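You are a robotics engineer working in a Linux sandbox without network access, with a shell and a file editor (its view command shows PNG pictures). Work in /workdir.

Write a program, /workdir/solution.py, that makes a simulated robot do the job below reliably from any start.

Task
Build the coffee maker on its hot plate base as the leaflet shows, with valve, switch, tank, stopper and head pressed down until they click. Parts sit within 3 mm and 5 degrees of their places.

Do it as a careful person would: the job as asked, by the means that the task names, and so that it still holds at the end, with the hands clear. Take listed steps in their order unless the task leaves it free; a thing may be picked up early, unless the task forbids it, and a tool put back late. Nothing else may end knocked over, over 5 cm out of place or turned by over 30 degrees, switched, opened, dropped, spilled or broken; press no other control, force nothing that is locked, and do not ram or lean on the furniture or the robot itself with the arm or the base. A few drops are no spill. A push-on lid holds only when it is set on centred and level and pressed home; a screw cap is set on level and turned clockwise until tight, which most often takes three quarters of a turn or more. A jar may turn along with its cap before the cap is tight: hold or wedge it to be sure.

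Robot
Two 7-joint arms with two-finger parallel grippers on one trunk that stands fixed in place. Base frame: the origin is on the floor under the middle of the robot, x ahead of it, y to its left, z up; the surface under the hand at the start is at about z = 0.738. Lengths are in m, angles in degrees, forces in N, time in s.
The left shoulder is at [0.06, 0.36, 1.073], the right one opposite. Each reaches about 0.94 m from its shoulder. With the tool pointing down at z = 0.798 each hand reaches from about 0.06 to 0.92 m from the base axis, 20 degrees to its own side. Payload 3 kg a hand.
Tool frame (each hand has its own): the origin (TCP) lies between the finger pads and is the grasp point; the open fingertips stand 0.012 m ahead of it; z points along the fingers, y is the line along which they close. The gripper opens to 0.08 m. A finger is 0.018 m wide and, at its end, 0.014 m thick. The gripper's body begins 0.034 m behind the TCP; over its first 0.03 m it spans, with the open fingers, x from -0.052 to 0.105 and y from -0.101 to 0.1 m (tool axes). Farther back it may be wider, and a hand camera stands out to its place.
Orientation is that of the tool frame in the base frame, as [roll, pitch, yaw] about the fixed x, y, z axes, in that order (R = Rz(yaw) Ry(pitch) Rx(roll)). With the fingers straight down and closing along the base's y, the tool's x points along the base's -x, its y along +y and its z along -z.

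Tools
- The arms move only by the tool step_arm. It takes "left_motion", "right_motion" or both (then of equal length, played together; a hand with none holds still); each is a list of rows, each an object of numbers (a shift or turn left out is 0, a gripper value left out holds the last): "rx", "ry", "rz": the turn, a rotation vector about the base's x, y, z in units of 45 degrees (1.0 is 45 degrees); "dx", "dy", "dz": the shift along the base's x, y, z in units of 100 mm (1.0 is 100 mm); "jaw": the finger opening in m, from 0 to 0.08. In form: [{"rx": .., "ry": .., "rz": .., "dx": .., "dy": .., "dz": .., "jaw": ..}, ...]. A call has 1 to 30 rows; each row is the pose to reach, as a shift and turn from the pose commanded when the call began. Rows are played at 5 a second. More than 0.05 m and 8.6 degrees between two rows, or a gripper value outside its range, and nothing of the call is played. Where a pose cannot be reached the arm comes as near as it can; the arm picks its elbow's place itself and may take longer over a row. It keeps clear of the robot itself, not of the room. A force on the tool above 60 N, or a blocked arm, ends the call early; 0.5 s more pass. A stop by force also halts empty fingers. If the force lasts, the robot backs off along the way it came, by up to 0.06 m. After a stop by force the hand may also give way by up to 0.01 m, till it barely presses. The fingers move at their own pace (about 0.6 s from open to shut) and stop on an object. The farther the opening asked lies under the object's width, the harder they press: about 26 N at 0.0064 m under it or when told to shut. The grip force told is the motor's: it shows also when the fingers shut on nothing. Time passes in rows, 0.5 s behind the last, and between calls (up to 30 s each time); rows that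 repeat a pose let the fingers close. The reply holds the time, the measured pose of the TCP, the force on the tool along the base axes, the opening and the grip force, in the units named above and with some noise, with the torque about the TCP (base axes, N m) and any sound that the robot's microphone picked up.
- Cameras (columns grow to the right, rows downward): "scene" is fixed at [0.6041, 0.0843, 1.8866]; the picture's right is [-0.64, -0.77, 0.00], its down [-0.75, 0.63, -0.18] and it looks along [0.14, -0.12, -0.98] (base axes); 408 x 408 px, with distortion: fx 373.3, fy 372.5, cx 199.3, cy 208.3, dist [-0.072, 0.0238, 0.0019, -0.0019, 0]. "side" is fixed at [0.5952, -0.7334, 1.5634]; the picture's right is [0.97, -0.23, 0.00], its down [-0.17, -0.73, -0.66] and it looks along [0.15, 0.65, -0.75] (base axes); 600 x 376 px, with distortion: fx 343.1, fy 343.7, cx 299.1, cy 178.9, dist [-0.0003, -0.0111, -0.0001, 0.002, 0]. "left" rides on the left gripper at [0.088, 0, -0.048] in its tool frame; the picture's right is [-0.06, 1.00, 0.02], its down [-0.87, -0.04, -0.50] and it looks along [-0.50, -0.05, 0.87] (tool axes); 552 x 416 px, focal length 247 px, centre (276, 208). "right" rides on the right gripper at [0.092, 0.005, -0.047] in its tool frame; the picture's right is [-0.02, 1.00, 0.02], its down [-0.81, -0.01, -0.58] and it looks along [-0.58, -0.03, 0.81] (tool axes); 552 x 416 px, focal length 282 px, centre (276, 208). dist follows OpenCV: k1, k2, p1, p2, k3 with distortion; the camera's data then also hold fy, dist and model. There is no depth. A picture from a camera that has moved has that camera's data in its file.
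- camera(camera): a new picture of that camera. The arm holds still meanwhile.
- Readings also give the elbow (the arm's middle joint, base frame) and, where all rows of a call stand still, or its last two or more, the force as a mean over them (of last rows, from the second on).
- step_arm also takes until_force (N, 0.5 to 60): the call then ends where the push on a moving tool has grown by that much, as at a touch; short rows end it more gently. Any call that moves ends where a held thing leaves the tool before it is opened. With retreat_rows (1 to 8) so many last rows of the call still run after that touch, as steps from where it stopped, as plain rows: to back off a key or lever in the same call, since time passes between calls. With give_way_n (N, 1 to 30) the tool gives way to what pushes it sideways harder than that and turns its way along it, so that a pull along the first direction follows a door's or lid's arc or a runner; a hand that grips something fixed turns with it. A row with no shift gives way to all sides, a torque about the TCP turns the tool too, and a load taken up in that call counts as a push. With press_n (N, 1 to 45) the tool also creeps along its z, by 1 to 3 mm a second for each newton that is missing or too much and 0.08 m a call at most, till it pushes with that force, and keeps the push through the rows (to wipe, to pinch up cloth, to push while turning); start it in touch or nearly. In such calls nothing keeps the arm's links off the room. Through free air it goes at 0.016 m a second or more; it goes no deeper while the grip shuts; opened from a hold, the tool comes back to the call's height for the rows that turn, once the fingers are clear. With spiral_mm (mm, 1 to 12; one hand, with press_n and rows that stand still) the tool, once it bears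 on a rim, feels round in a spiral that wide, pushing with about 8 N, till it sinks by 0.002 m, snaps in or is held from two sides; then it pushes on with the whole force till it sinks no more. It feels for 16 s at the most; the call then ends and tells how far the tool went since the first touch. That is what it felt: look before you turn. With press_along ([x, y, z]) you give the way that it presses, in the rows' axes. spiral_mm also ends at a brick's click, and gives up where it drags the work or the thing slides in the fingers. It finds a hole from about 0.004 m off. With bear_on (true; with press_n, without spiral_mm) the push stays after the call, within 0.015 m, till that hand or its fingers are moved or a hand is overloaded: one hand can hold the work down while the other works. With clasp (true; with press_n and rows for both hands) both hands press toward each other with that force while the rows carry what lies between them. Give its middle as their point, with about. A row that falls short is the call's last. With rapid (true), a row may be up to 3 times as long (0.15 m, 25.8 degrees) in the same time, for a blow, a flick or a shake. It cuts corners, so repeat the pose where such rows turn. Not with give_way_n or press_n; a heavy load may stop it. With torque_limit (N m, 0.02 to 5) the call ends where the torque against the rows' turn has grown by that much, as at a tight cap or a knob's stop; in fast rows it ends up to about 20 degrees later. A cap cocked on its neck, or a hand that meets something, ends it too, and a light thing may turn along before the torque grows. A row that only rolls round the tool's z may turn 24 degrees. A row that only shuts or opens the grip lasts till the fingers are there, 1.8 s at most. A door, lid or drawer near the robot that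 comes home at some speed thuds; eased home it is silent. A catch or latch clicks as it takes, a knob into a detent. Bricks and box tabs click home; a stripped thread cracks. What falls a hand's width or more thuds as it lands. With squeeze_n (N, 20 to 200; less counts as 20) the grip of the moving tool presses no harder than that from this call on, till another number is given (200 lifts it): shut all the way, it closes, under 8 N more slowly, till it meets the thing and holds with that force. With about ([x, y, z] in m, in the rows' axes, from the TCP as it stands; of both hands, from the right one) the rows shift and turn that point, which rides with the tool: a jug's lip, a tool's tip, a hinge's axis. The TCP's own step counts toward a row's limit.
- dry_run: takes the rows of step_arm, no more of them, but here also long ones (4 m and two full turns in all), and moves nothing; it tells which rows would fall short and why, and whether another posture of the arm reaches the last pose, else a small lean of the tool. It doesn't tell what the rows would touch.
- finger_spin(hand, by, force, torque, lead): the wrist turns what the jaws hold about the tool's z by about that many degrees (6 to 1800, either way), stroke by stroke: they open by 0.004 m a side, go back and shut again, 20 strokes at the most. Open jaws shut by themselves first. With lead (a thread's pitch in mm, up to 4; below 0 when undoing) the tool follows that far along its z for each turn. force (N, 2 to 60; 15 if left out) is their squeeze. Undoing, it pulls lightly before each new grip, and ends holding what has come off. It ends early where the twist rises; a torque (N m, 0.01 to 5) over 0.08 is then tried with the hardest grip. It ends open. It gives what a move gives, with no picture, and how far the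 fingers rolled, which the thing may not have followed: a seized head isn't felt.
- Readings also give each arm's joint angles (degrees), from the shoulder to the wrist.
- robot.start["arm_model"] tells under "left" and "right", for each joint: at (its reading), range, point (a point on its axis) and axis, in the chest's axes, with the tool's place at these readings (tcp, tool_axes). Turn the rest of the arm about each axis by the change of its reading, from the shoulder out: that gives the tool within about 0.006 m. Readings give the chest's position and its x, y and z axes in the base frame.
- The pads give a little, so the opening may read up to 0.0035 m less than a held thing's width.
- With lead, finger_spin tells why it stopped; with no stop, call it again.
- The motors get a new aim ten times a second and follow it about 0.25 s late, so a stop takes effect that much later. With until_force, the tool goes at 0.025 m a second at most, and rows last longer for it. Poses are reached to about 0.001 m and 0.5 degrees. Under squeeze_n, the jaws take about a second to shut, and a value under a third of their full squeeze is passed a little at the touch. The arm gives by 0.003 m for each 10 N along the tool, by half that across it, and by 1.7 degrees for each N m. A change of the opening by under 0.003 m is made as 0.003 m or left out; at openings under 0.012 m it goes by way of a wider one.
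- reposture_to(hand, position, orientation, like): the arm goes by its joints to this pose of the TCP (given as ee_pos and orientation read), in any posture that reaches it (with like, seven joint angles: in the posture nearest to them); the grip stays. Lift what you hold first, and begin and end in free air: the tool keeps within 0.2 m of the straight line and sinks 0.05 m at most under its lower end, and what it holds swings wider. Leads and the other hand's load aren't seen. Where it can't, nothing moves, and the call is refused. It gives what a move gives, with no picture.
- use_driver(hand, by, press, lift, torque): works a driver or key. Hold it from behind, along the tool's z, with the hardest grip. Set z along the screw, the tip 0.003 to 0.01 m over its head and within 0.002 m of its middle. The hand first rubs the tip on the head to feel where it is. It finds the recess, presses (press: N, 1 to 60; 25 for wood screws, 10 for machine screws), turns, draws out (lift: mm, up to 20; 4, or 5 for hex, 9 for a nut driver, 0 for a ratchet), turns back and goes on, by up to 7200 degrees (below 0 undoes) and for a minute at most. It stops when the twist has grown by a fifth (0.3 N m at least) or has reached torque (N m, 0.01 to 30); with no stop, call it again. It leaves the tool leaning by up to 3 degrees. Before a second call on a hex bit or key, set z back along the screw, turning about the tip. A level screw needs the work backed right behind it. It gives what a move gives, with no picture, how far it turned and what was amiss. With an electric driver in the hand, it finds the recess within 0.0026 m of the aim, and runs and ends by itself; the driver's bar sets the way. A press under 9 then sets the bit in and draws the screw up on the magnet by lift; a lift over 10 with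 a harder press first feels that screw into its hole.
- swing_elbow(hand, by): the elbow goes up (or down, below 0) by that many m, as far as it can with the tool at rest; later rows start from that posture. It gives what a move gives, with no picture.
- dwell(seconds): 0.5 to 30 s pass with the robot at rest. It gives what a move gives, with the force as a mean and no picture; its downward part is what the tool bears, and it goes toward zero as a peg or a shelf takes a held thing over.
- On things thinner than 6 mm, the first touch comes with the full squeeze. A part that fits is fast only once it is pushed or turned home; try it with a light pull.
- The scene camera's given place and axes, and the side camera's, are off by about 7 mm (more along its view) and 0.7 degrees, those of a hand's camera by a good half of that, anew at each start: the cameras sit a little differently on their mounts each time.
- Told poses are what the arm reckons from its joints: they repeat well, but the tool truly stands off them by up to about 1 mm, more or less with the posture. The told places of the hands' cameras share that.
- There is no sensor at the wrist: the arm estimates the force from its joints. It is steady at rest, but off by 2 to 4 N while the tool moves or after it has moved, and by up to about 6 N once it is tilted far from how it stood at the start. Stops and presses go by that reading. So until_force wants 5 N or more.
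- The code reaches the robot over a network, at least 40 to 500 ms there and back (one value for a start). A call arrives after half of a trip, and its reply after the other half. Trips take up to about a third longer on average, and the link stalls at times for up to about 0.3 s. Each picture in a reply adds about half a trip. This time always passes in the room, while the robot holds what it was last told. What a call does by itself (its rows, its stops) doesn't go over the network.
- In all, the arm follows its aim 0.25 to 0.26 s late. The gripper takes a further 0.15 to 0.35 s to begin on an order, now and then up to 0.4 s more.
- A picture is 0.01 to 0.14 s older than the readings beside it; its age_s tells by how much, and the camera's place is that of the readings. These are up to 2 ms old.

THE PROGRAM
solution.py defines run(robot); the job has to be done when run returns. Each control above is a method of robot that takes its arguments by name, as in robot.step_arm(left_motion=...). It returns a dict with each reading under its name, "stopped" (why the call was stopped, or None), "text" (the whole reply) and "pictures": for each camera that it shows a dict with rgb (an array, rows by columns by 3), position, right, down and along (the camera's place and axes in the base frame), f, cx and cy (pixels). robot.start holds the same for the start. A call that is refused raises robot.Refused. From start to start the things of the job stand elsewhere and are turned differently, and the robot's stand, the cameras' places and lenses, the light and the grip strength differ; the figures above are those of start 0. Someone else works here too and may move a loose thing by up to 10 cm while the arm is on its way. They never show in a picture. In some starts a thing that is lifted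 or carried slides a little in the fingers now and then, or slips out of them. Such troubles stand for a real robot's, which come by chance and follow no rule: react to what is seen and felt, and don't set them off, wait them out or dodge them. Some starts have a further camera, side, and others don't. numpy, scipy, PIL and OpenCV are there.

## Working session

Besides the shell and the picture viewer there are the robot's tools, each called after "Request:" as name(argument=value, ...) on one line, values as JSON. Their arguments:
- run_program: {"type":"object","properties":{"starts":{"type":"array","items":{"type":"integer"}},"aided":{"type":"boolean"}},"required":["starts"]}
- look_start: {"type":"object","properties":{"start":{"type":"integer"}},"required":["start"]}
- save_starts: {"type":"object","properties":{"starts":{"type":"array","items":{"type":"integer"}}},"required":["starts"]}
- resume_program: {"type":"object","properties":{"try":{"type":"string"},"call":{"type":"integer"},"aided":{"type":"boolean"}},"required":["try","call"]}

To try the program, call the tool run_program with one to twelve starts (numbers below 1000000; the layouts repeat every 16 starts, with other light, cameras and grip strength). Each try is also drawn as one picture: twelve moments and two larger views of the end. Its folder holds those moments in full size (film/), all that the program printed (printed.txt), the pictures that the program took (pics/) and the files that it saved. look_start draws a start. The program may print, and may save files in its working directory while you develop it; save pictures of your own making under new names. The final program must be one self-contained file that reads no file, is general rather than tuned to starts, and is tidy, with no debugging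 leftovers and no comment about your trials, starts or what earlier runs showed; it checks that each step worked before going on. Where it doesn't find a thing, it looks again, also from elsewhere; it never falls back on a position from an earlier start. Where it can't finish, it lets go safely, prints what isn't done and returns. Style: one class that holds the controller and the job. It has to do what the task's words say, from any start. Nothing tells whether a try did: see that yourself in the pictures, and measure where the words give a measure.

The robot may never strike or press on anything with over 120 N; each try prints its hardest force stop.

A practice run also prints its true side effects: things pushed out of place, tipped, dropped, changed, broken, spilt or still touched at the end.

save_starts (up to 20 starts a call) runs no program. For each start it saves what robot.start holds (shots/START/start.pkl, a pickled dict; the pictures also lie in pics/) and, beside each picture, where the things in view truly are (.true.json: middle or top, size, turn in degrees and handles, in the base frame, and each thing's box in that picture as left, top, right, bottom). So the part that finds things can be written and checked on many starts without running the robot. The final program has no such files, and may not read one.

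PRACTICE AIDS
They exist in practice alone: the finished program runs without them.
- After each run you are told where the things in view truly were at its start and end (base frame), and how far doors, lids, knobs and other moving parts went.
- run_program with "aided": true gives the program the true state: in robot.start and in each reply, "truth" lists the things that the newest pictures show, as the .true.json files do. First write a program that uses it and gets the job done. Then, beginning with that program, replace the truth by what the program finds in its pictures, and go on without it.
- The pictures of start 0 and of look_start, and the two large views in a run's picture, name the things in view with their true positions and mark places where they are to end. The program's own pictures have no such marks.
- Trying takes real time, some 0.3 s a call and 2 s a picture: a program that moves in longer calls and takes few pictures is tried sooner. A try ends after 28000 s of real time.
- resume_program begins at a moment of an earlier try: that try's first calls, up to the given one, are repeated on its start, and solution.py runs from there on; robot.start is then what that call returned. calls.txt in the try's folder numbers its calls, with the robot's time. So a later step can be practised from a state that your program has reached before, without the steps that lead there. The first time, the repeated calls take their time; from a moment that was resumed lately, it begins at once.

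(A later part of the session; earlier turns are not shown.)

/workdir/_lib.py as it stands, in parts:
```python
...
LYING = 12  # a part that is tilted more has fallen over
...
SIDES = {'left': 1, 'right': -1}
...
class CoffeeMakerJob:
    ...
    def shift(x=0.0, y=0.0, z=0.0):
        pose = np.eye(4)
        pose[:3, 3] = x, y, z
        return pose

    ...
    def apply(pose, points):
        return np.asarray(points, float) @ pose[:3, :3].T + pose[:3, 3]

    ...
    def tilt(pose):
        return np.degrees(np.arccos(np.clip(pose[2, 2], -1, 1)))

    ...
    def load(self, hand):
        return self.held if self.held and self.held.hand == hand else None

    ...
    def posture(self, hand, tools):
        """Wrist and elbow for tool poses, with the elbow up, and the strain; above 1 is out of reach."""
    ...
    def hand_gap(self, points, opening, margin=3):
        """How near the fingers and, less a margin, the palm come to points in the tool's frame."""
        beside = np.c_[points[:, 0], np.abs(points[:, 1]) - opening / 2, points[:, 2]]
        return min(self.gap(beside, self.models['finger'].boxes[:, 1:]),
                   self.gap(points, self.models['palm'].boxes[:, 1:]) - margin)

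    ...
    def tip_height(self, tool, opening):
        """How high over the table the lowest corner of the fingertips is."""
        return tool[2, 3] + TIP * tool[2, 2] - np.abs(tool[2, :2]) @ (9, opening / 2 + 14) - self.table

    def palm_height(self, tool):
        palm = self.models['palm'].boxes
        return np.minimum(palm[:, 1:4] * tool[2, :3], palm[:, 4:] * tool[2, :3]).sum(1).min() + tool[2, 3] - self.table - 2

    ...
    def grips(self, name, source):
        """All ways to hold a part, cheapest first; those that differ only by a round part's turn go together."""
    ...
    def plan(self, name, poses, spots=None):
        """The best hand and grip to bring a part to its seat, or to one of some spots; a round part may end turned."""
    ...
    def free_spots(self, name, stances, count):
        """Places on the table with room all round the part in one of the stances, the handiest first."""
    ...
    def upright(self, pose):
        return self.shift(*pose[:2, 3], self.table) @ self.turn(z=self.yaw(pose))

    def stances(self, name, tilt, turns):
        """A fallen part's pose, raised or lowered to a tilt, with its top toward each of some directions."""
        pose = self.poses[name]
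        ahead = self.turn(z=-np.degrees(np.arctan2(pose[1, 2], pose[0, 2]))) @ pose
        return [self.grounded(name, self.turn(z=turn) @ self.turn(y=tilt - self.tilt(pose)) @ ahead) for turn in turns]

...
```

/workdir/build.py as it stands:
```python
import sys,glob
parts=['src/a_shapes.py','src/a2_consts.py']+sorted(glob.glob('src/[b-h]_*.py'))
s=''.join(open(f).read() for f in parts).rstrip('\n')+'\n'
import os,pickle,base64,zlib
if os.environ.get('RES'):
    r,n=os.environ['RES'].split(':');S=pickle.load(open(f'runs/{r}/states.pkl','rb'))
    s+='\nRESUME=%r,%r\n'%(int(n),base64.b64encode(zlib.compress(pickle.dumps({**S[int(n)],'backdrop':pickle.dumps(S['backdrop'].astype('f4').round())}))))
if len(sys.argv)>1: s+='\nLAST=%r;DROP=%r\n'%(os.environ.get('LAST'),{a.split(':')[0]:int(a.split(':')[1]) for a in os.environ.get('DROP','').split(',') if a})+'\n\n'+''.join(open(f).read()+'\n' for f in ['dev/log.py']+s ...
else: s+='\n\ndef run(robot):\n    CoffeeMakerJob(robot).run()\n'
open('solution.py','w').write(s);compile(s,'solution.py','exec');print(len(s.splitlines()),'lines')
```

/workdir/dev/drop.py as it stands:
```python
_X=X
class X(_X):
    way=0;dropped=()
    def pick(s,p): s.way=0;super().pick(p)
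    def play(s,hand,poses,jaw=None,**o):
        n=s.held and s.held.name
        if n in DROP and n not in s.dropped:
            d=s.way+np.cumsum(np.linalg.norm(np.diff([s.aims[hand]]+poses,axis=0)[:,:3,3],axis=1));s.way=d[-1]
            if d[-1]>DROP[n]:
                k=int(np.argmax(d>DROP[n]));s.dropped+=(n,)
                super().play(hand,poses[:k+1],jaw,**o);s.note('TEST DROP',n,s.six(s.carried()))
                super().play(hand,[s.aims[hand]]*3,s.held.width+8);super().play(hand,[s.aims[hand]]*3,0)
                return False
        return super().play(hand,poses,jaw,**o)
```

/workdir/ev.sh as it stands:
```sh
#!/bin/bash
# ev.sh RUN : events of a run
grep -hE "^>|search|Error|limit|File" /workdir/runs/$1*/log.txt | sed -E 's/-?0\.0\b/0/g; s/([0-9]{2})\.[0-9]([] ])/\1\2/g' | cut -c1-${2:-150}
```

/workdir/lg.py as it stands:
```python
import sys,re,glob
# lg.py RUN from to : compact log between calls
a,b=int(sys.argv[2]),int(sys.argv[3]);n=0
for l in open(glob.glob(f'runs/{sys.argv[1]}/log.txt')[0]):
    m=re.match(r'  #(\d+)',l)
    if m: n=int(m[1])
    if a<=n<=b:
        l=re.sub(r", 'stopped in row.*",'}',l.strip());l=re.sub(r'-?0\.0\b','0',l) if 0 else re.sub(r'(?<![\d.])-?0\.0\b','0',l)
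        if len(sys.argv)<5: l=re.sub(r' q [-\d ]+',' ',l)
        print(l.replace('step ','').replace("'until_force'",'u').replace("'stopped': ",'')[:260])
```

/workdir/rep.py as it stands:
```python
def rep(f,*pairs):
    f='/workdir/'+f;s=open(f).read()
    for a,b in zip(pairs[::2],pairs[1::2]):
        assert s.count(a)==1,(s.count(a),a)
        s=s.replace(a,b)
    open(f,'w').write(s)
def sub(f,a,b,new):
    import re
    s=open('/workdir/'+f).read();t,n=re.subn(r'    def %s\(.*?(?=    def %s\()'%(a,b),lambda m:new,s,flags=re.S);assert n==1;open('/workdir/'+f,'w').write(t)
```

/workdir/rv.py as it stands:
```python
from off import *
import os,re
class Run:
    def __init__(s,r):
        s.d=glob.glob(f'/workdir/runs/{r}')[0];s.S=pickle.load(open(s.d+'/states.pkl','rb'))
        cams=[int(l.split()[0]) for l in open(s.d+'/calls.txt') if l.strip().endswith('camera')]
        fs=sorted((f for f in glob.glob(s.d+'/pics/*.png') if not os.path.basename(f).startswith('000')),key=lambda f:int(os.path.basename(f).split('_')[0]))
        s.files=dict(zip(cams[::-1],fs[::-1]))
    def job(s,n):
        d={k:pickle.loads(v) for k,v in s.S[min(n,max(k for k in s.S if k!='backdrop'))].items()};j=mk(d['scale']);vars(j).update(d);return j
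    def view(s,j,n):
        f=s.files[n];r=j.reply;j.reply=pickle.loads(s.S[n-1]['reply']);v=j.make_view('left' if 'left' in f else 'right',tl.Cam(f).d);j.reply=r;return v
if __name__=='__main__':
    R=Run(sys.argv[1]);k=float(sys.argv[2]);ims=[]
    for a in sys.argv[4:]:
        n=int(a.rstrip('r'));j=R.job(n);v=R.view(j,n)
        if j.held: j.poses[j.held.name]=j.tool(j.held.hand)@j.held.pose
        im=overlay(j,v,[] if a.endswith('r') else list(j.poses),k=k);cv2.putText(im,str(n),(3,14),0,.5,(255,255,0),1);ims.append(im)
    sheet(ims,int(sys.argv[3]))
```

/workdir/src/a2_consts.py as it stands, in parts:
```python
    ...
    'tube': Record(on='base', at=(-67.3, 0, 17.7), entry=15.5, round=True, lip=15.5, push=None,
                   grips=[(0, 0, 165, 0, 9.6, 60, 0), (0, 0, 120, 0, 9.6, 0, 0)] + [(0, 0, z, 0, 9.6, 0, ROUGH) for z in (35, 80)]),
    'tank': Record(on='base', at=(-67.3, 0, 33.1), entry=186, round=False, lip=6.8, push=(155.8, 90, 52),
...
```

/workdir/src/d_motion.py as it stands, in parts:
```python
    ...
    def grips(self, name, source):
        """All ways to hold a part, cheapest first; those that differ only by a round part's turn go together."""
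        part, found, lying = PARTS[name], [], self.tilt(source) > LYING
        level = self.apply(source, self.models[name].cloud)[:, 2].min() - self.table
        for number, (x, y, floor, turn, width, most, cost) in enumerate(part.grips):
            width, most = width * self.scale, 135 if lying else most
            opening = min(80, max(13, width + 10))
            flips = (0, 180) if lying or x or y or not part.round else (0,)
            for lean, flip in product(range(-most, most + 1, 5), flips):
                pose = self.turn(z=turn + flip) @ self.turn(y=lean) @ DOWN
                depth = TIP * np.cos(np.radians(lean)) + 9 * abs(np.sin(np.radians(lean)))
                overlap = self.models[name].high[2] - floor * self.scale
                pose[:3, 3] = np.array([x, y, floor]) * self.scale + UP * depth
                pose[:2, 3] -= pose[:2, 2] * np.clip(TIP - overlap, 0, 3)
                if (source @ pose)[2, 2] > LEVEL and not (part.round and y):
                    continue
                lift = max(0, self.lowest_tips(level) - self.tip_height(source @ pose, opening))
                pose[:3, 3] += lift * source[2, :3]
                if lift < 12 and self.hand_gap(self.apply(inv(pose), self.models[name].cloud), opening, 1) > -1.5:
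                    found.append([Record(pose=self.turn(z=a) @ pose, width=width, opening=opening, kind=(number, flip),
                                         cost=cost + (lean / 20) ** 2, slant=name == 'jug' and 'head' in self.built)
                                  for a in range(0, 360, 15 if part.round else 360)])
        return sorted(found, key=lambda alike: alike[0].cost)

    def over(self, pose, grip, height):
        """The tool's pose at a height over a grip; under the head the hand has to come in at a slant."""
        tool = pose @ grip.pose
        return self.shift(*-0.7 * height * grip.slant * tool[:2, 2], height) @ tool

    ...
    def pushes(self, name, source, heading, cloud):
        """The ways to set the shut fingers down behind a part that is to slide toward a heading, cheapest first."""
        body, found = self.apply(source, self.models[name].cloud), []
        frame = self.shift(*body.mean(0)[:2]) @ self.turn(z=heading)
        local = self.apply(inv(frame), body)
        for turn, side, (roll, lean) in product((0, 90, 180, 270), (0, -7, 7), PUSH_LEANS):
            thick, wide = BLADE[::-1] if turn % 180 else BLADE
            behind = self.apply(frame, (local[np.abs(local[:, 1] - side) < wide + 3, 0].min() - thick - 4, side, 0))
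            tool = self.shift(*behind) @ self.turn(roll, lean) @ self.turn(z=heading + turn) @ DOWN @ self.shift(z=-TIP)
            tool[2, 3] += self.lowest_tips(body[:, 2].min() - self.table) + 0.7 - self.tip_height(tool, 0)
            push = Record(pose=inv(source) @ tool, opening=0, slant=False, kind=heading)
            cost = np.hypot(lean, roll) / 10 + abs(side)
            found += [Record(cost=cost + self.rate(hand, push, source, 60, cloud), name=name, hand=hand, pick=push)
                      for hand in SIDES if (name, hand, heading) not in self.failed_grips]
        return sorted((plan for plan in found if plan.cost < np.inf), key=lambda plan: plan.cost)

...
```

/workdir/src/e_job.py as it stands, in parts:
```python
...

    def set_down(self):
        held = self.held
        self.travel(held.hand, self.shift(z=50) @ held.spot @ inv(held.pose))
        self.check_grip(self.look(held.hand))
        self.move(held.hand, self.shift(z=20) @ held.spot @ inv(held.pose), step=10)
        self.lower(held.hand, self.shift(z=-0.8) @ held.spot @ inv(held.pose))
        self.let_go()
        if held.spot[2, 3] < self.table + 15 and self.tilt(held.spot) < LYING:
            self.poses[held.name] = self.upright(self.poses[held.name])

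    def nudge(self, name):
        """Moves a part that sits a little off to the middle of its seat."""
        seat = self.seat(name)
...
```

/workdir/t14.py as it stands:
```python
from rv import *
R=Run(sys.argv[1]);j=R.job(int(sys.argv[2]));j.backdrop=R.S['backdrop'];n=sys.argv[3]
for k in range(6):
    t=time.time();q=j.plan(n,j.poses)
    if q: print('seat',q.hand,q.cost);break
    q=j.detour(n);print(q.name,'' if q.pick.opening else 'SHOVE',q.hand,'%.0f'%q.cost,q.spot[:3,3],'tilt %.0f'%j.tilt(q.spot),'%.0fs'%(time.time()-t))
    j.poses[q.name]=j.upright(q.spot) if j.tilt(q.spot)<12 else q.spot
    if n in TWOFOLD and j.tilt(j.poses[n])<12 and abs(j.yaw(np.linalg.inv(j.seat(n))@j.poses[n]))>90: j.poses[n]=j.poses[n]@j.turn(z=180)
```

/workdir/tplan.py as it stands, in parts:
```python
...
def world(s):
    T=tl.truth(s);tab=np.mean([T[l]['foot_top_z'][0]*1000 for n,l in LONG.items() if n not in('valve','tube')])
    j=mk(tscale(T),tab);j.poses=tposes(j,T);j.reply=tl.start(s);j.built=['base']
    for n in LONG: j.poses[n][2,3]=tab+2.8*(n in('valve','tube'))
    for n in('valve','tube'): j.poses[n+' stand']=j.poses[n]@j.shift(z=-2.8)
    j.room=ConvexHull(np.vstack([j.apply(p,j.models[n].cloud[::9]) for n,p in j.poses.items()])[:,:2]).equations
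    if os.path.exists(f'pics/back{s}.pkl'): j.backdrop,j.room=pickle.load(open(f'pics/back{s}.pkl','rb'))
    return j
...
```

```bash
cd /workdir && grep -hE "(DROP|true) (tube|tank)" runs/0{2,3}*/log.txt | cut -c1-120 | uniq -f2 | head -30; sleep 240; tail -n 5 /tmp/va.txt /tmp/tu.txt; pgrep -f t26.py
```

```text
> 197 TEST DROP tube [861.4 118.4 845.5 -0.3 -0.0 -30.3]
> 205 true tube [862.0 118.0 849.0] 0 seen [861.0 119.2 847.8] 0
> 243 TEST DROP tank [794.3 274.2 824.6 -0.1 0.1 -101.1]
> 251 true tank [795.0 272.0 823.0] 0 seen [795.0 273.8 822.2] 0
> 137 TEST DROP tube [857.4 139.8 839.1 -0.1 -0.0 -0.1]
> 145 true tube [859.0 140.0 837.0] 0 seen [859.0 139.8 837.0] 0
> 183 TEST DROP tank [670.1 284.8 816.3 -0.2 0.0 -93.2]
> 191 true tank [670.0 284.0 812.0] 0 seen [670.0 284.2 812.2] 0
> 259 TEST DROP tube [857.5 47.1 838.1 0.1 -0.1 -30.2]
> 267 true tube [750.0 36.0 740.0] 90 seen [751.1 37.5 739.6] 90
> 275 true tube [750.0 36.0 740.0] 90 seen [751.0 35.0 739.6] 90
> 283 true tube [750.0 36.0 740.0] 90 seen [751.1 35.8 739.6] 90
> 291 true tube [750.0 36.0 740.0] 90 seen [750.9 35.3 739.6] 90
> 299 true tube [750.0 36.0 740.0] 90 seen [751.0 35.8 739.6] 90
> 307 true tube [750.0 36.0 740.0] 90 seen [750.9 35.3 739.6] 90
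> 188 TEST DROP tube [764.9 42.5 801.8 0.4 0.0 -80.5]
> 198 true tube [765.0 43.0 838.0] 0 seen [765.0 42.7 838.7] 0
> 238 TEST DROP tank [724.2 130.6 953.9 -0.1 0.4 -93.4]
> 246 true tank [695.0 276.0 783.0] 80 seen [699.3 277.5 787.7] 80
> 257 true tank [695.0 272.0 780.0] 83 seen  
==> /tmp/va.txt <==
4 va0:5/5 va0:14/14 va89^:TU0/0 50s
5 va0:0/0 va0:14/15 va89:TU0/0 12s
6 va89:TU0/0 va89:[tan]STU5/5 va89:SU0/0 75s
7 va0:[tan]10/10 va89:SSU10/10 va89:SU10/10 287s
8 va89:S[tan]TU0/0 va89:STU0/0 va0:14/15 131s

==> /tmp/tu.txt <==
7 tu90:[tan]30/59 tu90:FAIL 27s
8 tu90:FAIL tu90:FAIL 66s
9 tu90:FAIL tu90:ST15/74 22s
10 tu90:FAIL tu90:FAIL 73s
11 tu90:FAIL tu90:FAIL 51s
8946
8948
```

View /workdir/pics/f_tu.png

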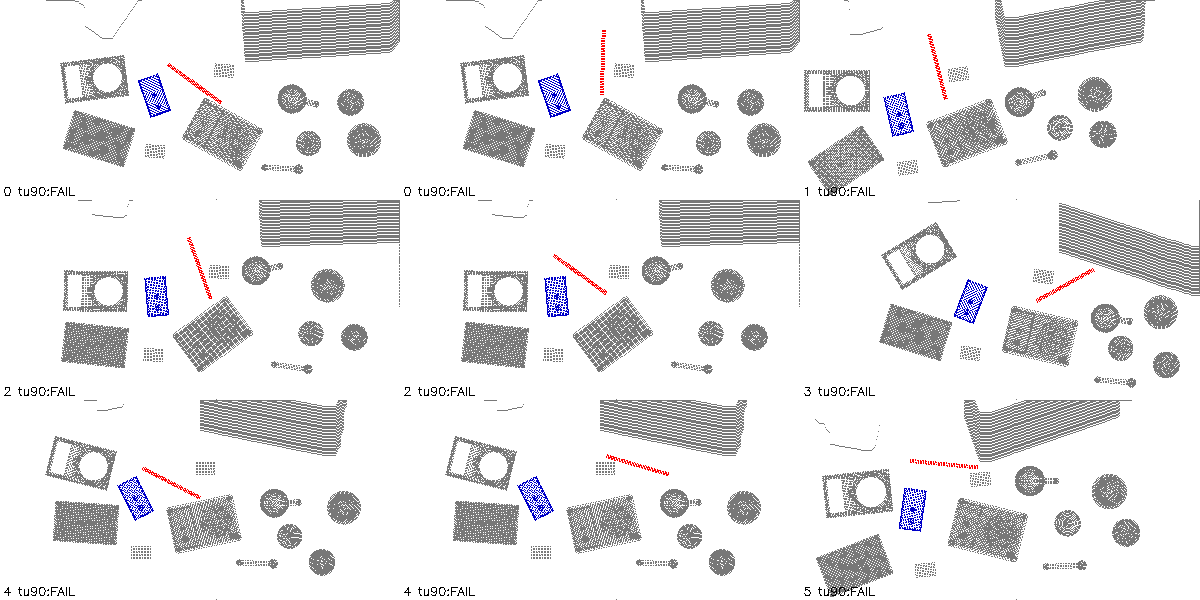

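```bash
cd /workdir && export OMP_NUM_THREADS=1 && cat > t27.py <<'E'
# t27.py glob : why the stored planner failures fail
from tplan import *
for f in sorted(glob.glob(sys.argv[1])):
    s,n,P,B=pickle.load(open(f,'rb'));j=world(s);j.poses=P;j.built=B
    c=j.apply(P[n],[[0,0,0],[0,0,j.models[n].high[2]]])[:,:2].round()
    fixed={m:p for m,p in P.items() if m in B or 'stand' in m or m==n}
    a=j.plan(n,P,[P[n]]);b=j.plan(n,fixed,[P[n]]);sp=j.free_spots(n,j.stances(n,90,(70,-70,130,-130)),32)
    good=[q for q in sp if j.plan(n,{**P,n:q})]
    print(f[10:-4],c.ravel(),'take',bool(a),'take if cleared',bool(b),'spots',len(sp),'good',len(good),flush=True)
E
timeout 550 python3 t27.py '/tmp/fail_*_tube_*.pkl'; tail -n 3 /tmp/va.txt
```

```text
0_tube_0 [792. -12. 906. 145.] take False take if cleared False spots 32 good 6
0_tube_1 [ 816.   45. 1009.   39.] take False take if cleared False spots 32 good 6
10_tube_0 [776.  98. 885. -71.] take True take if cleared True spots 5 good 0
10_tube_1 [818.  60. 818. 261.] take False take if cleared True spots 5 good 0
11_tube_0 [ 890.   54. 1092.   90.] take False take if cleared False spots 32 good 10
11_tube_1 [ 917.   20. 1027.  193.] take False take if cleared False spots 32 good 10
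1_tube_1 [804. 213. 996. 262.] take False take if cleared False spots 32 good 4
2_tube_0 [805.  18. 985.  83.] take False take if cleared False spots 32 good 15
2_tube_1 [821.  33. 933. 188.] take False take if cleared False spots 32 good 15
3_tube_0 [ 798.  -61.  891. -230.] take False take if cleared False spots 32 good 3
4_tube_0 [807.  51. 895. 221.] take False take if cleared False spots 32 good 7
4_tube_1 [ 931.   29.  877. -154.] take False take if cleared False spots 32 good 6
5_tube_0 [898. 118. 917. 319.] take False take if cleared False spots 32 good 7
5_tube_1 [ 907.  164. 1011.  337.] take False take if cleared False spots 32 good 7
6_tube_0 [ 766.    5.  899. -143.] take False take if cleared False spots 32 good 4
7_tube_1 [807.  94. 892. -84.] take False take if cleared False spots 32 good 7
8_tube_0 [ 914.  140. 1048.  292.] take False take if cleared False spots 32 good 6
8_tube_1 [804. 141. 877. -49.] take False take if cleared False spots 32 good 6
9_tube_0 [921. 161. 963. -30.] take False take if cleared False spots 18 good 4
7 va0:[tan]10/10 va89:SSU10/10 va89:SU10/10 287s
8 va89:S[tan]TU0/0 va89:STU0/0 va0:14/15 131s
9 va0:5/5 va89:[tan][tan]S[tan]TU va0:[tan]5/5 97s
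```

```bash
cd /workdir && export OMP_NUM_THREADS=1 && pkill -f t26.py; sed -i 's/for z in (35, 80)\]/for z in (4, 35, 80, 197)]/' src/a2_consts.py && sed -i 's/    good=\[q for.*/    good=[]/' t27.py && timeout 550 python3 t27.py '/tmp/fail_*_tube_*.pkl' | grep -o "take.*spots" | sort | uniq -c;  DROP=switch:120,valve:150,tube:150,tank:200,jug:170 LAST=jug python3 build.py dev/x3.py dev/drop.py; python3 rv.py 031_start134 1 2 244 246
```

```text
     16 take False take if cleared False spots
      1 take False take if cleared True spots
      2 take True take if cleared True spots
1833 lines
```

View /workdir/pics/m.png

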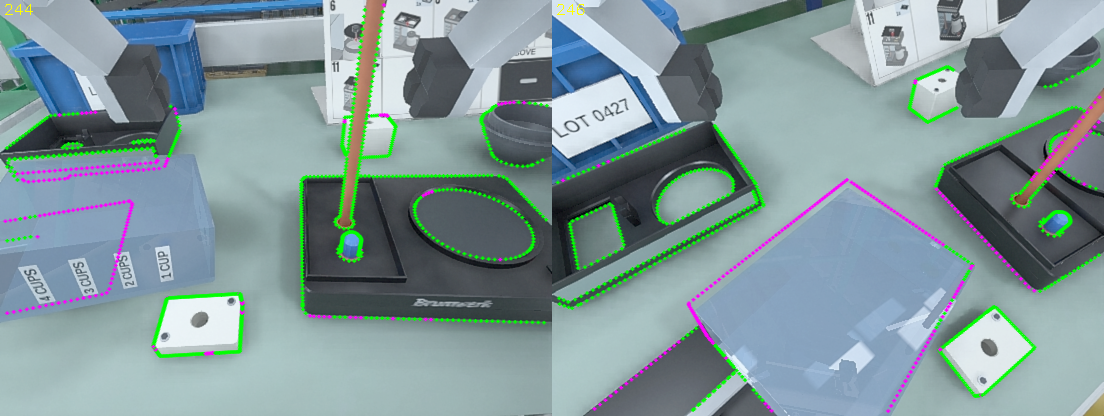

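```bash
cd /workdir && export OMP_NUM_THREADS=1 && cat > t28.py <<'E'
from tplan import *
for f in sys.argv[1:]:
    s,n,P,B=pickle.load(open(f'/tmp/fail_{f}.pkl','rb'));j=world(s);j.poses=P;j.built=B;src=P[n];rows=[]
    for al in j.grips(n,src):
        g=al[0];t=src@g.pose;st=min(j.posture(h,[t,j.shift(z=60)@t]).strain.max() for h in SIDES)
        gaps={m:j.hand_gap(j.apply(np.linalg.inv(t)@p,j.models[m].cloud),g.opening) for m,p in P.items() if m!=n}
        gaps['palm']=j.palm_height(t)
        rows.append((max(st-1,0)*30+sum(max(0,1-v) for m,v in gaps.items() if m in('base','palm','tube stand')),g.kind,round(180-j.tilt(t)),round(st,2),round(j.tip_height(t,g.opening),1),{m:round(float(v),1) for m,v in gaps.items() if v<1}))
    print(f,src[2,:3])
    for r in sorted(rows,key=lambda r:r[0])[:3]: print('   ',*r[1:])
E
python3 t28.py 1_tube_1 2_tube_0 2_tube_1 3_tube_0 0_tube_1 4_tube_0
```

```text
1_tube_1 [-1.  0.  0.]
    (2, 0) 0 0.76 0.8 {}
    (2, 180) 0 0.76 0.8 {}
    (2, 0) 5 0.53 0.8 {}
2_tube_0 [-1.  0.  0.]
    (2, 180) 20 0.99 0.8 {'base': -1.6}
    (2, 180) 15 1.12 0.8 {}
    (2, 180) 25 0.85 0.8 {'base': -5.8}
2_tube_1 [-1.  0.  0.]
    (2, 180) 5 1.6 0.8 {'tube stand': -0.0}
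    (2, 0) 5 1.6 0.8 {'tube stand': -0.0}
    (2, 180) 10 1.55 0.8 {'tube stand': -1.7}
3_tube_0 [-1.  0.  0.]
    (2, 180) 10 1.12 0.8 {}
    (2, 0) 5 1.14 0.8 {}
    (2, 180) 5 1.14 0.8 {}
0_tube_1 [-1.  0.  0.]
    (2, 180) 15 0.99 0.8 {'base': 0.0, 'tank': -10.3}
    (2, 180) 20 0.82 0.8 {'base': -3.9, 'tank': -13.5}
    (2, 180) 10 1.19 0.8 {'tank': -8.4}
4_tube_0 [-1.  0.  0.]
    (3, 0) 0 1.37 0.8 {'base': 0.4}
    (3, 180) 0 1.37 0.8 {'base': 0.4}
    (1, 180) 30 1.39 0.8 {'tank': -9.7}
```

Request:
run_program(starts=[135,137,138,139], aided=true)

```text
start 135: the program ran to its end; ended at 825 s after 272 calls; force stops 0; side effects: none; picture: runs/032_start135/film.png
truly, at the start (base frame, m): hot plate base middle [0.72, 0.078, 0.752], turned -95.0 degrees; riser tube middle [0.865, 0.077, 0.835], turned -87.0 degrees; steel jug middle [0.812, -0.32, 0.778], turned 169.0 degrees; filter cone middle [0.646, -0.327, 0.761], turned -74.0 degrees; mesh filter middle [0.854, -0.143, 0.759], turned -53.0 degrees; spray arm middle [0.615, -0.134, 0.74], turned -111.0 degrees; top cover middle [0.627, 0.434, 0.746], turned -61.0 degrees; inlet valve middle [0.599, 0.251, 0.752], turned -87.0 degrees; rocker switch middle [0.582, 0.008, 0.747], turned -76.0 degrees; water tank middle [0.724, 0.257, 0.81], turned -89.0 degrees; jug stopper middle [0.728, -0.187, 0.744], turned -94.0 degrees; brew head middle [0.819, 0.474, 0.756], turned -88.0 degrees
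truly, at the end (base frame, m): hot plate base middle [0.72, 0.08, 0.752], turned -96.0 degrees; riser tube middle [0.955, 0.16, 0.738], turned -103.0 degrees; steel jug middle [0.812, -0.32, 0.778], turned 169.0 degrees; filter cone middle [0.646, -0.327, 0.761], turned -74.0 degrees; mesh filter middle [0.854, -0.143, 0.759], turned -53.0 degrees; spray arm middle [0.615, -0.134, 0.74], turned -111.0 degrees; top cover middle [0.627, 0.434, 0.746], turned -61.0 degrees; inlet valve middle [0.692, 0.149, 0.766], turned -43.0 degrees; rocker switch middle [0.658, 0.003, 0.764], turned -95.0 degrees; water tank middle [0.8, 0.28, 0.81], turned -89.0 degrees; jug stopper middle [0.728, -0.187, 0.744], turned -94.0 degrees; brew head middle [0.819, 0.474, 0.756], turned -88.0 degrees
switch: None
switch: the switch slipped out
switch: the switch is not where it was
switch: the grasp missed
valve: None
valve: the valve slipped out
tube: None
tube: the tube slipped out
tube: there is no way to take it
tube: there is no way to take it
tube: there is no way to take it
tube: there is no way to take it
tube: there is no way to take it
tube: there is no way to take it
tube: there is no way to take it
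tube: there is no way to take it
Not done: tube, tank, jug, stopper, head, cone, mesh, arm, cover

start 137: the program ran to its end; ended at 723 s after 314 calls; force stops 0; side effects: cm tank was dropped, not set down; picture: runs/032_start137/film.png
truly, at the start (base frame, m): hot plate base middle [0.652, 0.119, 0.756], turned -75.0 degrees; riser tube middle [0.859, 0.141, 0.837], turned -82.0 degrees; steel jug middle [0.789, -0.099, 0.781], turned -67.0 degrees; filter cone middle [0.782, -0.247, 0.764], turned -48.0 degrees; mesh filter middle [0.667, -0.274, 0.762], turned -68.0 degrees; spray arm middle [0.609, -0.122, 0.744], turned -83.0 degrees; top cover middle [0.597, 0.47, 0.749], turned -92.0 degrees; inlet valve middle [0.579, 0.291, 0.755], turned -82.0 degrees; rocker switch middle [0.731, 0.005, 0.75], turned -83.0 degrees; water tank middle [0.689, 0.294, 0.812], turned -95.0 degrees; jug stopper middle [0.711, -0.16, 0.747], turned -85.0 degrees; brew head middle [0.832, 0.499, 0.759], turned -84.0 degrees
truly, at the end (base frame, m): hot plate base middle [0.652, 0.12, 0.756], turned -75.0 degrees; riser tube middle [0.635, 0.183, 0.851], turned -101.0 degrees; steel jug middle [0.789, -0.099, 0.781], turned -67.0 degrees; filter cone middle [0.782, -0.247, 0.764], turned -48.0 degrees; mesh filter middle [0.667, -0.274, 0.762], turned -68.0 degrees; spray arm middle [0.609, -0.122, 0.744], turned -83.0 degrees; top cover middle [0.597, 0.471, 0.749], turned -92.0 degrees; inlet valve middle [0.602, 0.174, 0.77], turned -84.0 degrees; rocker switch middle [0.621, 0.027, 0.767], turned -75.0 degrees; water tank middle [0.617, 0.336, 0.781], turned 8.0 degrees; jug stopper middle [0.711, -0.16, 0.747], turned -85.0 degrees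; brew head middle [0.832, 0.499, 0.759], turned -84.0 degrees
switch: None
switch: the switch slipped out
valve: None
valve: the valve slipped out
tube: None
tube: the tube slipped out
tank: None
tank: the tank slipped out
tank: the fingers met something
tank: the fingers met something
tank: the fingers met something
tank: the fingers met something
tank: the fingers met something
tank: the fingers met something
tank: the tank is not where it was
tank: the fingers met something
Not done: tank, jug, stopper, head, cone, mesh, arm, cover

start 138: the program ran to its end; ended at 1295 s after 385 calls; force stops 0; side effects: cm switch on the floor; picture: runs/032_start138/film.png
truly, at the start (base frame, m): hot plate base middle [0.651, 0.054, 0.755], turned -90.0 degrees; riser tube middle [0.857, 0.046, 0.839], turned -89.0 degrees; steel jug middle [0.776, -0.159, 0.782], turned -79.0 degrees; filter cone middle [0.761, -0.333, 0.764], turned -75.0 degrees; mesh filter middle [0.619, -0.365, 0.762], turned -122.0 degrees; spray arm middle [0.578, -0.161, 0.743], turned -96.0 degrees; top cover middle [0.638, 0.444, 0.748], turned -92.0 degrees; inlet valve middle [0.599, 0.231, 0.755], turned -89.0 degrees; rocker switch middle [0.625, -0.11, 0.749], turned -105.0 degrees; water tank middle [0.746, 0.216, 0.813], turned -84.0 degrees; jug stopper middle [0.672, -0.2, 0.747], turned -72.0 degrees; brew head middle [0.806, 0.463, 0.759], turned -90.0 degrees; leaflet middle [0.96, -0.297, 0.865], turned -88.0 degrees
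truly, at the end (base frame, m): hot plate base middle [0.651, 0.054, 0.755], turned -90.0 degrees; riser tube middle [0.857, 0.046, 0.839], turned -89.0 degrees; steel jug middle [0.776, -0.159, 0.782], turned -79.0 degrees; filter cone middle [0.761, -0.333, 0.764], turned -75.0 degrees; mesh filter middle [0.619, -0.365, 0.762], turned -122.0 degrees; spray arm middle [0.578, -0.161, 0.743], turned -96.0 degrees; top cover middle [0.638, 0.444, 0.748], turned -92.0 degrees; inlet valve middle [0.599, 0.231, 0.755], turned -89.0 degrees; rocker switch middle [0.716, 0.087, 0.004], turned 108.0 degrees; water tank middle [0.746, 0.216, 0.813], turned -84.0 degrees; jug stopper middle [0.672, -0.2, 0.747], turned -72.0 degrees; brew head middle [0.806, 0.463, 0.759], turned -90.0 degrees
switch: None
switch: the switch slipped out
switch: cannot find the switch
switch: cannot find the switch
switch: cannot find the switch
switch: cannot find the switch
switch: cannot find the switch
switch: cannot find the switch
switch: cannot find the switch
switch: cannot find the switch
Not done: switch, valve, tube, tank, jug, stopper, head, cone, mesh, arm, cover

start 139: the program ran to its end; ended at 788 s after 289 calls; force stops 0; side effects: none; picture: runs/032_start139/film.png
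truly, at the start (base frame, m): hot plate base middle [0.742, 0.036, 0.762], turned -80.0 degrees; riser tube middle [0.871, 0.014, 0.847], turned -92.0 degrees; steel jug middle [0.808, -0.172, 0.789], turned -113.0 degrees; filter cone middle [0.588, -0.397, 0.771], turned -115.0 degrees; mesh filter middle [0.772, -0.354, 0.769], turned -109.0 degrees; spray arm middle [0.588, -0.121, 0.75], turned -89.0 degrees; top cover middle [0.664, 0.398, 0.755], turned -86.0 degrees; inlet valve middle [0.623, 0.213, 0.762], turned -92.0 degrees; rocker switch middle [0.717, -0.109, 0.756], turned -79.0 degrees; water tank middle [0.734, 0.223, 0.821], turned -106.0 degrees; jug stopper middle [0.677, -0.192, 0.753], turned -78.0 degrees; brew head middle [0.888, 0.368, 0.766], turned -73.0 degrees
truly, at the end (base frame, m): hot plate base middle [0.742, 0.034, 0.762], turned -81.0 degrees; riser tube middle [0.937, 0.049, 0.747], turned 55.0 degrees; steel jug middle [0.808, -0.172, 0.789], turned -113.0 degrees; filter cone middle [0.588, -0.397, 0.771], turned -115.0 degrees; mesh filter middle [0.772, -0.354, 0.769], turned -109.0 degrees; spray arm middle [0.588, -0.121, 0.75], turned -89.0 degrees; top cover middle [0.664, 0.398, 0.755], turned -86.0 degrees; inlet valve middle [0.696, 0.097, 0.777], turned -73.0 degrees; rocker switch middle [0.699, -0.059, 0.774], turned -81.0 degrees; water tank middle [0.734, 0.223, 0.821], turned -106.0 degrees; jug stopper middle [0.677, -0.192, 0.753], turned -78.0 degrees; brew head middle [0.888, 0.368, 0.766], turned -73.0 degrees
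switch: the switch slipped out
switch: the grasp missed
switch: the switch is not where it was
valve: None
valve: the valve slipped out
tube: None
tube: the tube slipped out
tube: there is no way to take it
tube: there is no way to take it
tube: there is no way to take it
tube: there is no way to take it
tube: there is no way to take it
tube: there is no way to take it
tube: there is no way to take it
tube: there is no way to take it
Not done: tube, tank, jug, stopper, head, cone, mesh, arm, cover
```

```bash
cd /workdir && export OMP_NUM_THREADS=1 && ./ev.sh 032_start137 | grep -v search | grep tank | head -24; ./ev.sh 032_start135 | grep -v search | grep -E "switch|tube" | head -24
```

```text
> 195 pick tank left 3 [0 36 140 -7.9 7.9 89] 
> 207 TEST DROP tank [655 246 952 -0.2 0 -78]
> 209 TROUBLE tank None
> 215 true tank [603 351 782] 90 seen [604 350 781] 90
> 215 pick tank left 57 [0 -57 144 46 0 173] to [680 310 741 6.9 -6.1 103]
> 221 TROUBLE tank the fingers met something
> 228 true tank [606 349 782] 90 seen [606 348 781] 90
> 228 pick tank left 59 [0 57 144 68 0 166] to [680 310 741 6.9 -6.1 103]
> 234 TROUBLE tank the fingers met something
> 241 true tank [606 349 782] 90 seen [606 347 781] 90
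> 241 pick tank left 63 [0 -57 144 0 50 0] to [680 310 741 6.9 -6.1 103]
> 247 TROUBLE tank the fingers met something
> 254 true tank [610 345 781] 89 seen [610 344 781] 89
> 254 pick tank left 66 [0 -57 143 39 0 175] to [680 310 741 6.9 -6.1 103]
> 260 TROUBLE tank the fingers met something
> 267 true tank [611 344 781] 89 seen [611 343 781] 90
> 267 pick tank left 69 [0 57 144 68 0 166] to [680 310 741 6.9 -6.1 103]
> 273 TROUBLE tank the fingers met something
> 280 true tank [612 342 781] 89 seen [612 341 780] 90
> 280 pick tank left 56 [0 57 144 0 -30 0] to [680 310 741 5.8 6.4 -76]
> 286 TROUBLE tank the fingers met something
> 293 true tank [613 341 781] 89 seen [613 339 781] 90
> 293 pick tank left 72 [0 -57 144 0 50 0] to [680 310 741 6.9 -6.1 103]
> 297 TROUBLE tank the tank is not where it was
> 32 pick switch left 8 [0.5 0 32 0 10 0] 
> 44 TEST DROP switch [650 1.6 794 -0.2 0 -92]
> 46 TROUBLE switch None
> 52 true switch [664 -1.0 772] 55 seen [680 -3.6 773] 82
> 52 shove switch right [687 -82 771 56 -74 -85]
> 56 TROUBLE switch the switch is not where it was
> 62 true switch [664 -1.0 772] 55 seen [671 -0.8 767] 3
> 62 pick switch right 9 [0 -0.5 32 7.9 -7.9 89] 
> 72 TROUBLE switch the grasp missed
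> 79 true switch [664 -1.0 772] 55 seen [663 -0.2 775] 72
> 79 pick switch left 20 [0 -2.6 32 46 46 -80] to [590 10 733 -8.0 0.7 -10]
> 101 pick switch left 8 [0.5 0 32 0 10 0] 
> 129 review switch [0 0.1 0.6 0.2 0.1 0.8] true [-0.4 -0.3 0.8 0 0] True
> 207 pick tube left 4 [0 0 176 -3.3 -24 -14] 
> 219 TEST DROP tube [796 118 834 0.6 0.2 -108]
> 221 TROUBLE tube None
> 227 true tube [955 160 738] 90 seen [957 160 737] 90
> 227 TROUBLE tube there is no way to take it
> 233 true tube [955 160 738] 90 seen [956 160 737] 90
> 233 TROUBLE tube there is no way to take it
> 239 true tube [955 160 738] 90 seen [956 160 737] 90
> 239 TROUBLE tube there is no way to take it
> 245 true tube [955 160 738] 90 seen [955 161 737] 90
> 245 TROUBLE tube there is no way to take it
```

```bash
cd /workdir && export OMP_NUM_THREADS=1 && python3 - <<'E'
from rep import *
rep('src/d_motion.py',"slant=name == 'jug' and 'head' in self.built)","slant=slant)",
"""            flips = (0, 180) if""","""            slant = 1.3 if lying and width < 6 else 0.7 * (name == 'jug' and 'head' in self.built)
            flips = (0, 180) if""",
"under the head the hand has to come in at a slant.","under an overhang the hand has to come in at a slant.","slant=False","slant=0")
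rep('src/e_job.py',"slant=False","slant=0")
E
python3 t14.py 032_start137 216 tank; RES=032_start137:214 LAST=tank python3 build.py dev/x3.py; sed -n 214,215p runs/032_start137/calls.txt
```

```text
tank  left 57 [680.   310.   741.84] tilt 8 3s
seat left 3.980851234381236
1821 lines
214 419.1 s step_arm
215 419.3 s camera
```

Request:
resume_program(try="032_start137", call=214, aided=true)

```text
start 137: the program ran to its end; ended at 965 s after 222 calls; force stops 0; side effects: none; picture: runs/033_start137/film.png
truly, at the start (base frame, m): hot plate base middle [0.652, 0.119, 0.756], turned -75.0 degrees; riser tube middle [0.859, 0.141, 0.837], turned -82.0 degrees; steel jug middle [0.789, -0.099, 0.781], turned -67.0 degrees; filter cone middle [0.782, -0.247, 0.764], turned -48.0 degrees; mesh filter middle [0.667, -0.274, 0.762], turned -68.0 degrees; spray arm middle [0.609, -0.122, 0.744], turned -83.0 degrees; top cover middle [0.597, 0.47, 0.749], turned -92.0 degrees; inlet valve middle [0.579, 0.291, 0.755], turned -82.0 degrees; rocker switch middle [0.731, 0.005, 0.75], turned -83.0 degrees; water tank middle [0.689, 0.294, 0.812], turned -95.0 degrees; jug stopper middle [0.711, -0.16, 0.747], turned -85.0 degrees; brew head middle [0.832, 0.499, 0.759], turned -84.0 degrees
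truly, at the end (base frame, m): hot plate base middle [0.652, 0.119, 0.756], turned -75.0 degrees; riser tube middle [0.634, 0.182, 0.851], turned -109.0 degrees; steel jug middle [0.789, -0.099, 0.781], turned -67.0 degrees; filter cone middle [0.782, -0.247, 0.764], turned -48.0 degrees; mesh filter middle [0.667, -0.274, 0.762], turned -68.0 degrees; spray arm middle [0.609, -0.122, 0.744], turned -83.0 degrees; top cover middle [0.597, 0.471, 0.749], turned -92.0 degrees; inlet valve middle [0.602, 0.174, 0.769], turned -82.0 degrees; rocker switch middle [0.621, 0.027, 0.767], turned -75.0 degrees; water tank middle [0.675, 0.309, 0.812], turned 100.0 degrees; jug stopper middle [0.711, -0.16, 0.747], turned -85.0 degrees; brew head middle [0.832, 0.499, 0.759], turned -84.0 degrees
tank: it did not go in
tank: it did not go in
tank: it did not go in
tank: it did not go in
tank: it did not go in
tank: it did not go in
Not done: tank, jug, stopper, head, cone, mesh, arm, cover
```

```bash
cd /workdir && ./ev.sh 033 | grep -v "search" | head -12; grep -E "^ +(over|down)" runs/033*/log.txt | head -6;  grep -E "search tank|fallen tank" runs/033*/log.txt | head -8
```

```text
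> 220 true tank [603 351 782] 90 seen [604 350 781] 91
> 220 pick tank left 57 [0 57 144 0 -30 0] to [680 310 741 5.7 6.5 -76]
> 241 pick tank left 3 [0 36 140 -7.9 7.9 89] 
> 269 TROUBLE tank it did not go in
> 291 TROUBLE tank it did not go in
> 305 pick tank left 3 [0 36 140 -7.9 7.9 89] 
> 333 TROUBLE tank it did not go in
> 355 TROUBLE tank it did not go in
> 369 pick tank left 3 [0 36 140 -7.9 7.9 89] 
> 397 TROUBLE tank it did not go in
> 419 TROUBLE tank it did not go in
> 436 END switch[-0.6 0.3 -0.1 0 0] valve[-0.7 0 -1.0 0 0] tube[-0.1 -1.1 -0.3 1.0 0] cpu 33
    over [-1.2 -0.5 182.9 0.1 0.1 0.2] true [-0.1 0.0 182.7 0.0 -180.0]
    down [-1.1 -0.3 168.9 0.1 0.1 0.2] true [-0.1 0.0 168.7 0.0 -180.0]
    over [-0.4 -0.0 168.9 0.1 0.1 0.2] true [1.2 0.7 168.7 0.0 -180.0]
    down [0.2 0.1 16.8 -0.0 0.1 0.3] true [1.2 0.7 16.7 0.0 -180.0]
    over [1.2 1.4 15.0 0.8 0.2 0.3] true [2.6 -1.7 16.7 1.0 -179.0]
    down [1.2 1.5 14.8 0.5 0.3 0.8] true [1.9 -0.5 16.7 1.0 -179.0]
    search tank 0.17 565 [614.8 338.6 737.1 -0.0 -0.0 19.9]
    search tank 0.27 309 [610.3 353.8 735.6 0.0 0.0 113.0]
    search tank 0.87 314 [633.9 280.9 777.8 -85.3 57.3 85.3]
    search tank 0.83 351 [633.7 280.9 777.7 -52.7 -78.3 -52.7]
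    search tank 0.15 601 [630.6 369.1 796.0 -17.7 -118.1 118.1]
    search tank 0.21 375 [630.8 369.3 796.3 89.3 -13.4 -13.4]
    search_fallen tank 0.97 335 [-3.2 1.3 -0.3 0.0 0.6 3.1]
```

```bash
cd /workdir && export OMP_NUM_THREADS=1 && python3 - <<'E'
from rep import *
rep('src/e_job.py',"""            self.poses[held.name] = self.upright(self.poses[held.name])
""","""            self.poses[held.name] = self.upright(self.poses[held.name])
        if held.misses > 2 or self.tilt(held.origin) > LYING:
            self.lost[held.name] = self.poses[held.name]
""","""    def set_down(self):
""","""    def set_down(self):
        \"\"\"Sets the part on its spot; one that had fallen over, or would not go in, is then looked at afresh.\"\"\"
""")
E
RES=032_start137:214 LAST=tank python3 build.py dev/x3.py
```

```text
1824 lines
```

Request:
resume_program(try="032_start137", call=214, aided=true)

```text
start 137: the program ran to its end; ended at 580 s after 75 calls; force stops 0; side effects: none; picture: runs/034_start137/film.png
truly, at the start (base frame, m): hot plate base middle [0.652, 0.119, 0.756], turned -75.0 degrees; riser tube middle [0.859, 0.141, 0.837], turned -82.0 degrees; steel jug middle [0.789, -0.099, 0.781], turned -67.0 degrees; filter cone middle [0.782, -0.247, 0.764], turned -48.0 degrees; mesh filter middle [0.667, -0.274, 0.762], turned -68.0 degrees; spray arm middle [0.609, -0.122, 0.744], turned -83.0 degrees; top cover middle [0.597, 0.47, 0.749], turned -92.0 degrees; inlet valve middle [0.579, 0.291, 0.755], turned -82.0 degrees; rocker switch middle [0.731, 0.005, 0.75], turned -83.0 degrees; water tank middle [0.689, 0.294, 0.812], turned -95.0 degrees; jug stopper middle [0.711, -0.16, 0.747], turned -85.0 degrees; brew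 head middle [0.832, 0.499, 0.759], turned -84.0 degrees
truly, at the end (base frame, m): hot plate base middle [0.652, 0.119, 0.756], turned -75.0 degrees; riser tube middle [0.635, 0.183, 0.851], turned -101.0 degrees; steel jug middle [0.789, -0.099, 0.781], turned -67.0 degrees; filter cone middle [0.782, -0.247, 0.764], turned -48.0 degrees; mesh filter middle [0.667, -0.274, 0.762], turned -68.0 degrees; spray arm middle [0.609, -0.122, 0.744], turned -83.0 degrees; top cover middle [0.597, 0.471, 0.749], turned -92.0 degrees; inlet valve middle [0.602, 0.174, 0.77], turned -84.0 degrees; rocker switch middle [0.621, 0.027, 0.767], turned -75.0 degrees; water tank middle [0.635, 0.183, 0.845], turned -75.0 degrees; jug stopper middle [0.711, -0.16, 0.747], turned -85.0 degrees; brew head middle [0.832, 0.499, 0.759], turned -84.0 degrees
Not done: jug, stopper, head, cone, mesh, arm, cover
```

```bash
cd /workdir; python3 lg.py 032_start138 42 48 | cut -c1-140 | grep -v check_; RES=028_start123:167 DROP=jug:130 LAST=jug python3 build.py dev/x3.py dev/drop.py
```

```text
#42 l 8 [0 0 60.0]  -> [623.6 -109.7 827.6] F [1.3 1.5 -1.3] w17.5 g56 
#43 cam left
#44 l 4 [-26.5 71.3 2.4]  -> [597.2 -38.0 830.2] F [1.1 -0.8 0.7] w17.5 g56 
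> 44 TEST DROP switch [597.6 -38.0 798.1 -0.2 0.2 -91.5]
#45 l 3 [0 0 0]  -> [597.5 -38.2 830.0] F [1.2 -0.7 0.1] w25.4 g0 {'heard': 'thud, thud'}
#46 l 3 [0 0 0]  -> [597.5 -38.2 830.0] F [1.2 -0.9 -0.1] w0 g40 
> 46 TROUBLE switch None
#47 l 17 [-127.3 458.5 275.4]  -> [469.8 420.2 1104.8] F [1.4 0.5 -1.0] w0 g40 
#48 repo l 1 [0 0 0]  -> [470.1 420.0 1104.7] F [0.3 0.4 -0.8] w0 g40 
1839 lines
```

Request:
resume_program(try="028_start123", call=167, aided=true)

```text
start 123: the program ran to its end; ended at 1044 s after 222 calls; force stops 1, the hardest at 60 N; side effects: none; picture: runs/035_start123/film.png
truly, at the start (base frame, m): hot plate base middle [0.742, 0.036, 0.762], turned -80.0 degrees; riser tube middle [0.871, 0.014, 0.847], turned -92.0 degrees; steel jug middle [0.808, -0.172, 0.789], turned -113.0 degrees; filter cone middle [0.588, -0.397, 0.771], turned -115.0 degrees; mesh filter middle [0.772, -0.354, 0.769], turned -109.0 degrees; spray arm middle [0.588, -0.121, 0.75], turned -89.0 degrees; top cover middle [0.664, 0.398, 0.755], turned -86.0 degrees; inlet valve middle [0.623, 0.213, 0.762], turned -92.0 degrees; rocker switch middle [0.717, -0.109, 0.756], turned -79.0 degrees; water tank middle [0.734, 0.223, 0.821], turned -106.0 degrees; jug stopper middle [0.677, -0.192, 0.753], turned -78.0 degrees; brew head middle [0.888, 0.368, 0.766], turned -73.0 degrees
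truly, at the end (base frame, m): hot plate base middle [0.743, 0.036, 0.762], turned -80.0 degrees; riser tube middle [0.731, 0.104, 0.862], turned -173.0 degrees; steel jug middle [0.839, -0.141, 0.778], turned -164.0 degrees; filter cone middle [0.588, -0.397, 0.771], turned -115.0 degrees; mesh filter middle [0.772, -0.354, 0.769], turned -109.0 degrees; spray arm middle [0.588, -0.121, 0.75], turned -89.0 degrees; top cover middle [0.664, 0.398, 0.755], turned -86.0 degrees; inlet valve middle [0.696, 0.098, 0.777], turned -38.0 degrees; rocker switch middle [0.701, -0.058, 0.774], turned -80.0 degrees; water tank middle [0.731, 0.104, 0.855], turned -80.0 degrees; jug stopper middle [0.677, -0.192, 0.753], turned -78.0 degrees; brew head middle [0.888, 0.368, 0.766], turned -73.0 degrees
jug: None
jug: the jug slipped out
jug: there is no way to take it
jug: the grasp missed
jug: cannot find the jug
jug: cannot find the jug
jug: the jug is not where it was
jug: cannot find the jug
jug: the jug is not where it was
Not done: jug, stopper, head, cone, mesh, arm, cover
```

```bash
cd /workdir && export OMP_NUM_THREADS=1; ./ev.sh 035 | head -32 | cut -c1-110; grep limit runs/035*/log.txt | cut -c1-150; python3 rv.py '035*' 1 2 $(grep -E "^  #1[89][0-9] cam" runs/035*/log.txt | sed -E 's/ *#([0-9]+).*/\1/' | sed -n 2,3p)
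```

```text
> 167 pick jug right 2 [53 0 84 7.9 0 179] 
> 179 TEST DROP jug [783 -75 807 0 0.2 -96]
> 181 TROUBLE jug None
    search jug 0.16 586 [759 -164 741 0 0 114]
    search jug 0.17 581 [759 -164 741 0 0 115]
    search jug 0.27 362 [820 -114 788 80 -62 83]
    search jug 0.80 230 [825 -116 785 79 41 1.1]
    search jug 0.83 441 [825 -116 785 -1.5 106 -94]
    search jug 0.26 326 [916 -169 769 45 9.9 -80]
    search jug 0.25 324 [905 -190 765 24 25 -83]
    search jug 0.23 400 [796 -127 827 68 70 -68]
    search jug 0.26 505 [842 -123 770 31 44 -132]
    search jug 0.20 444 [840 -115 787 62 -67 39]
    search jug 0.27 416 [869 -117 788 48 -88 78]
    search_fallen jug 0.84 437 [-0.3 -0.4 0 0.1 0.3 -2.0]
    search jug 0.18 808 [760 -35 777 0 0 -125]
    search jug 0.15 667 [741 2.0 819 58 -76 61]
    search jug 0.16 485 [706 -3.4 817 82 35 -5.6]
    search jug 0.12 692 [699 -8.7 820 0.3 106 -95]
    search jug 0.16 604 [704 -16 804 39 19 -54]
    search jug 0.13 686 [714 -4.4 799 19 28 -66]
    search jug 0.18 461 [765 -7.4 860 102 39 -102]
    search jug 0.19 436 [674 -93 804 -25 33 2.9]
    search jug 0.15 634 [697 -7.9 819 85 -47 66]
    search jug 0.15 596 [717 21 819 67 -82 93]
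    search_fallen jug 0.19 776 [-0.2 0.7 0.4 2.3 -1.2 0.6]
    search_anyhow jug 0.17 705 [-0.6 -0.9 -0.7 -2.3 -0.3 -1.9]
> 187 true jug [832 -167 778] 90 seen [831 -166 776] 90
> 187 TROUBLE jug there is no way to take it
    search jug 0.28 379 [887 -220 741 0 0 -143]
    search jug 0.29 380 [888 -221 740 0 0 -144]
    search jug 0.37 318 [842 -113 785 78 -64 81]
```

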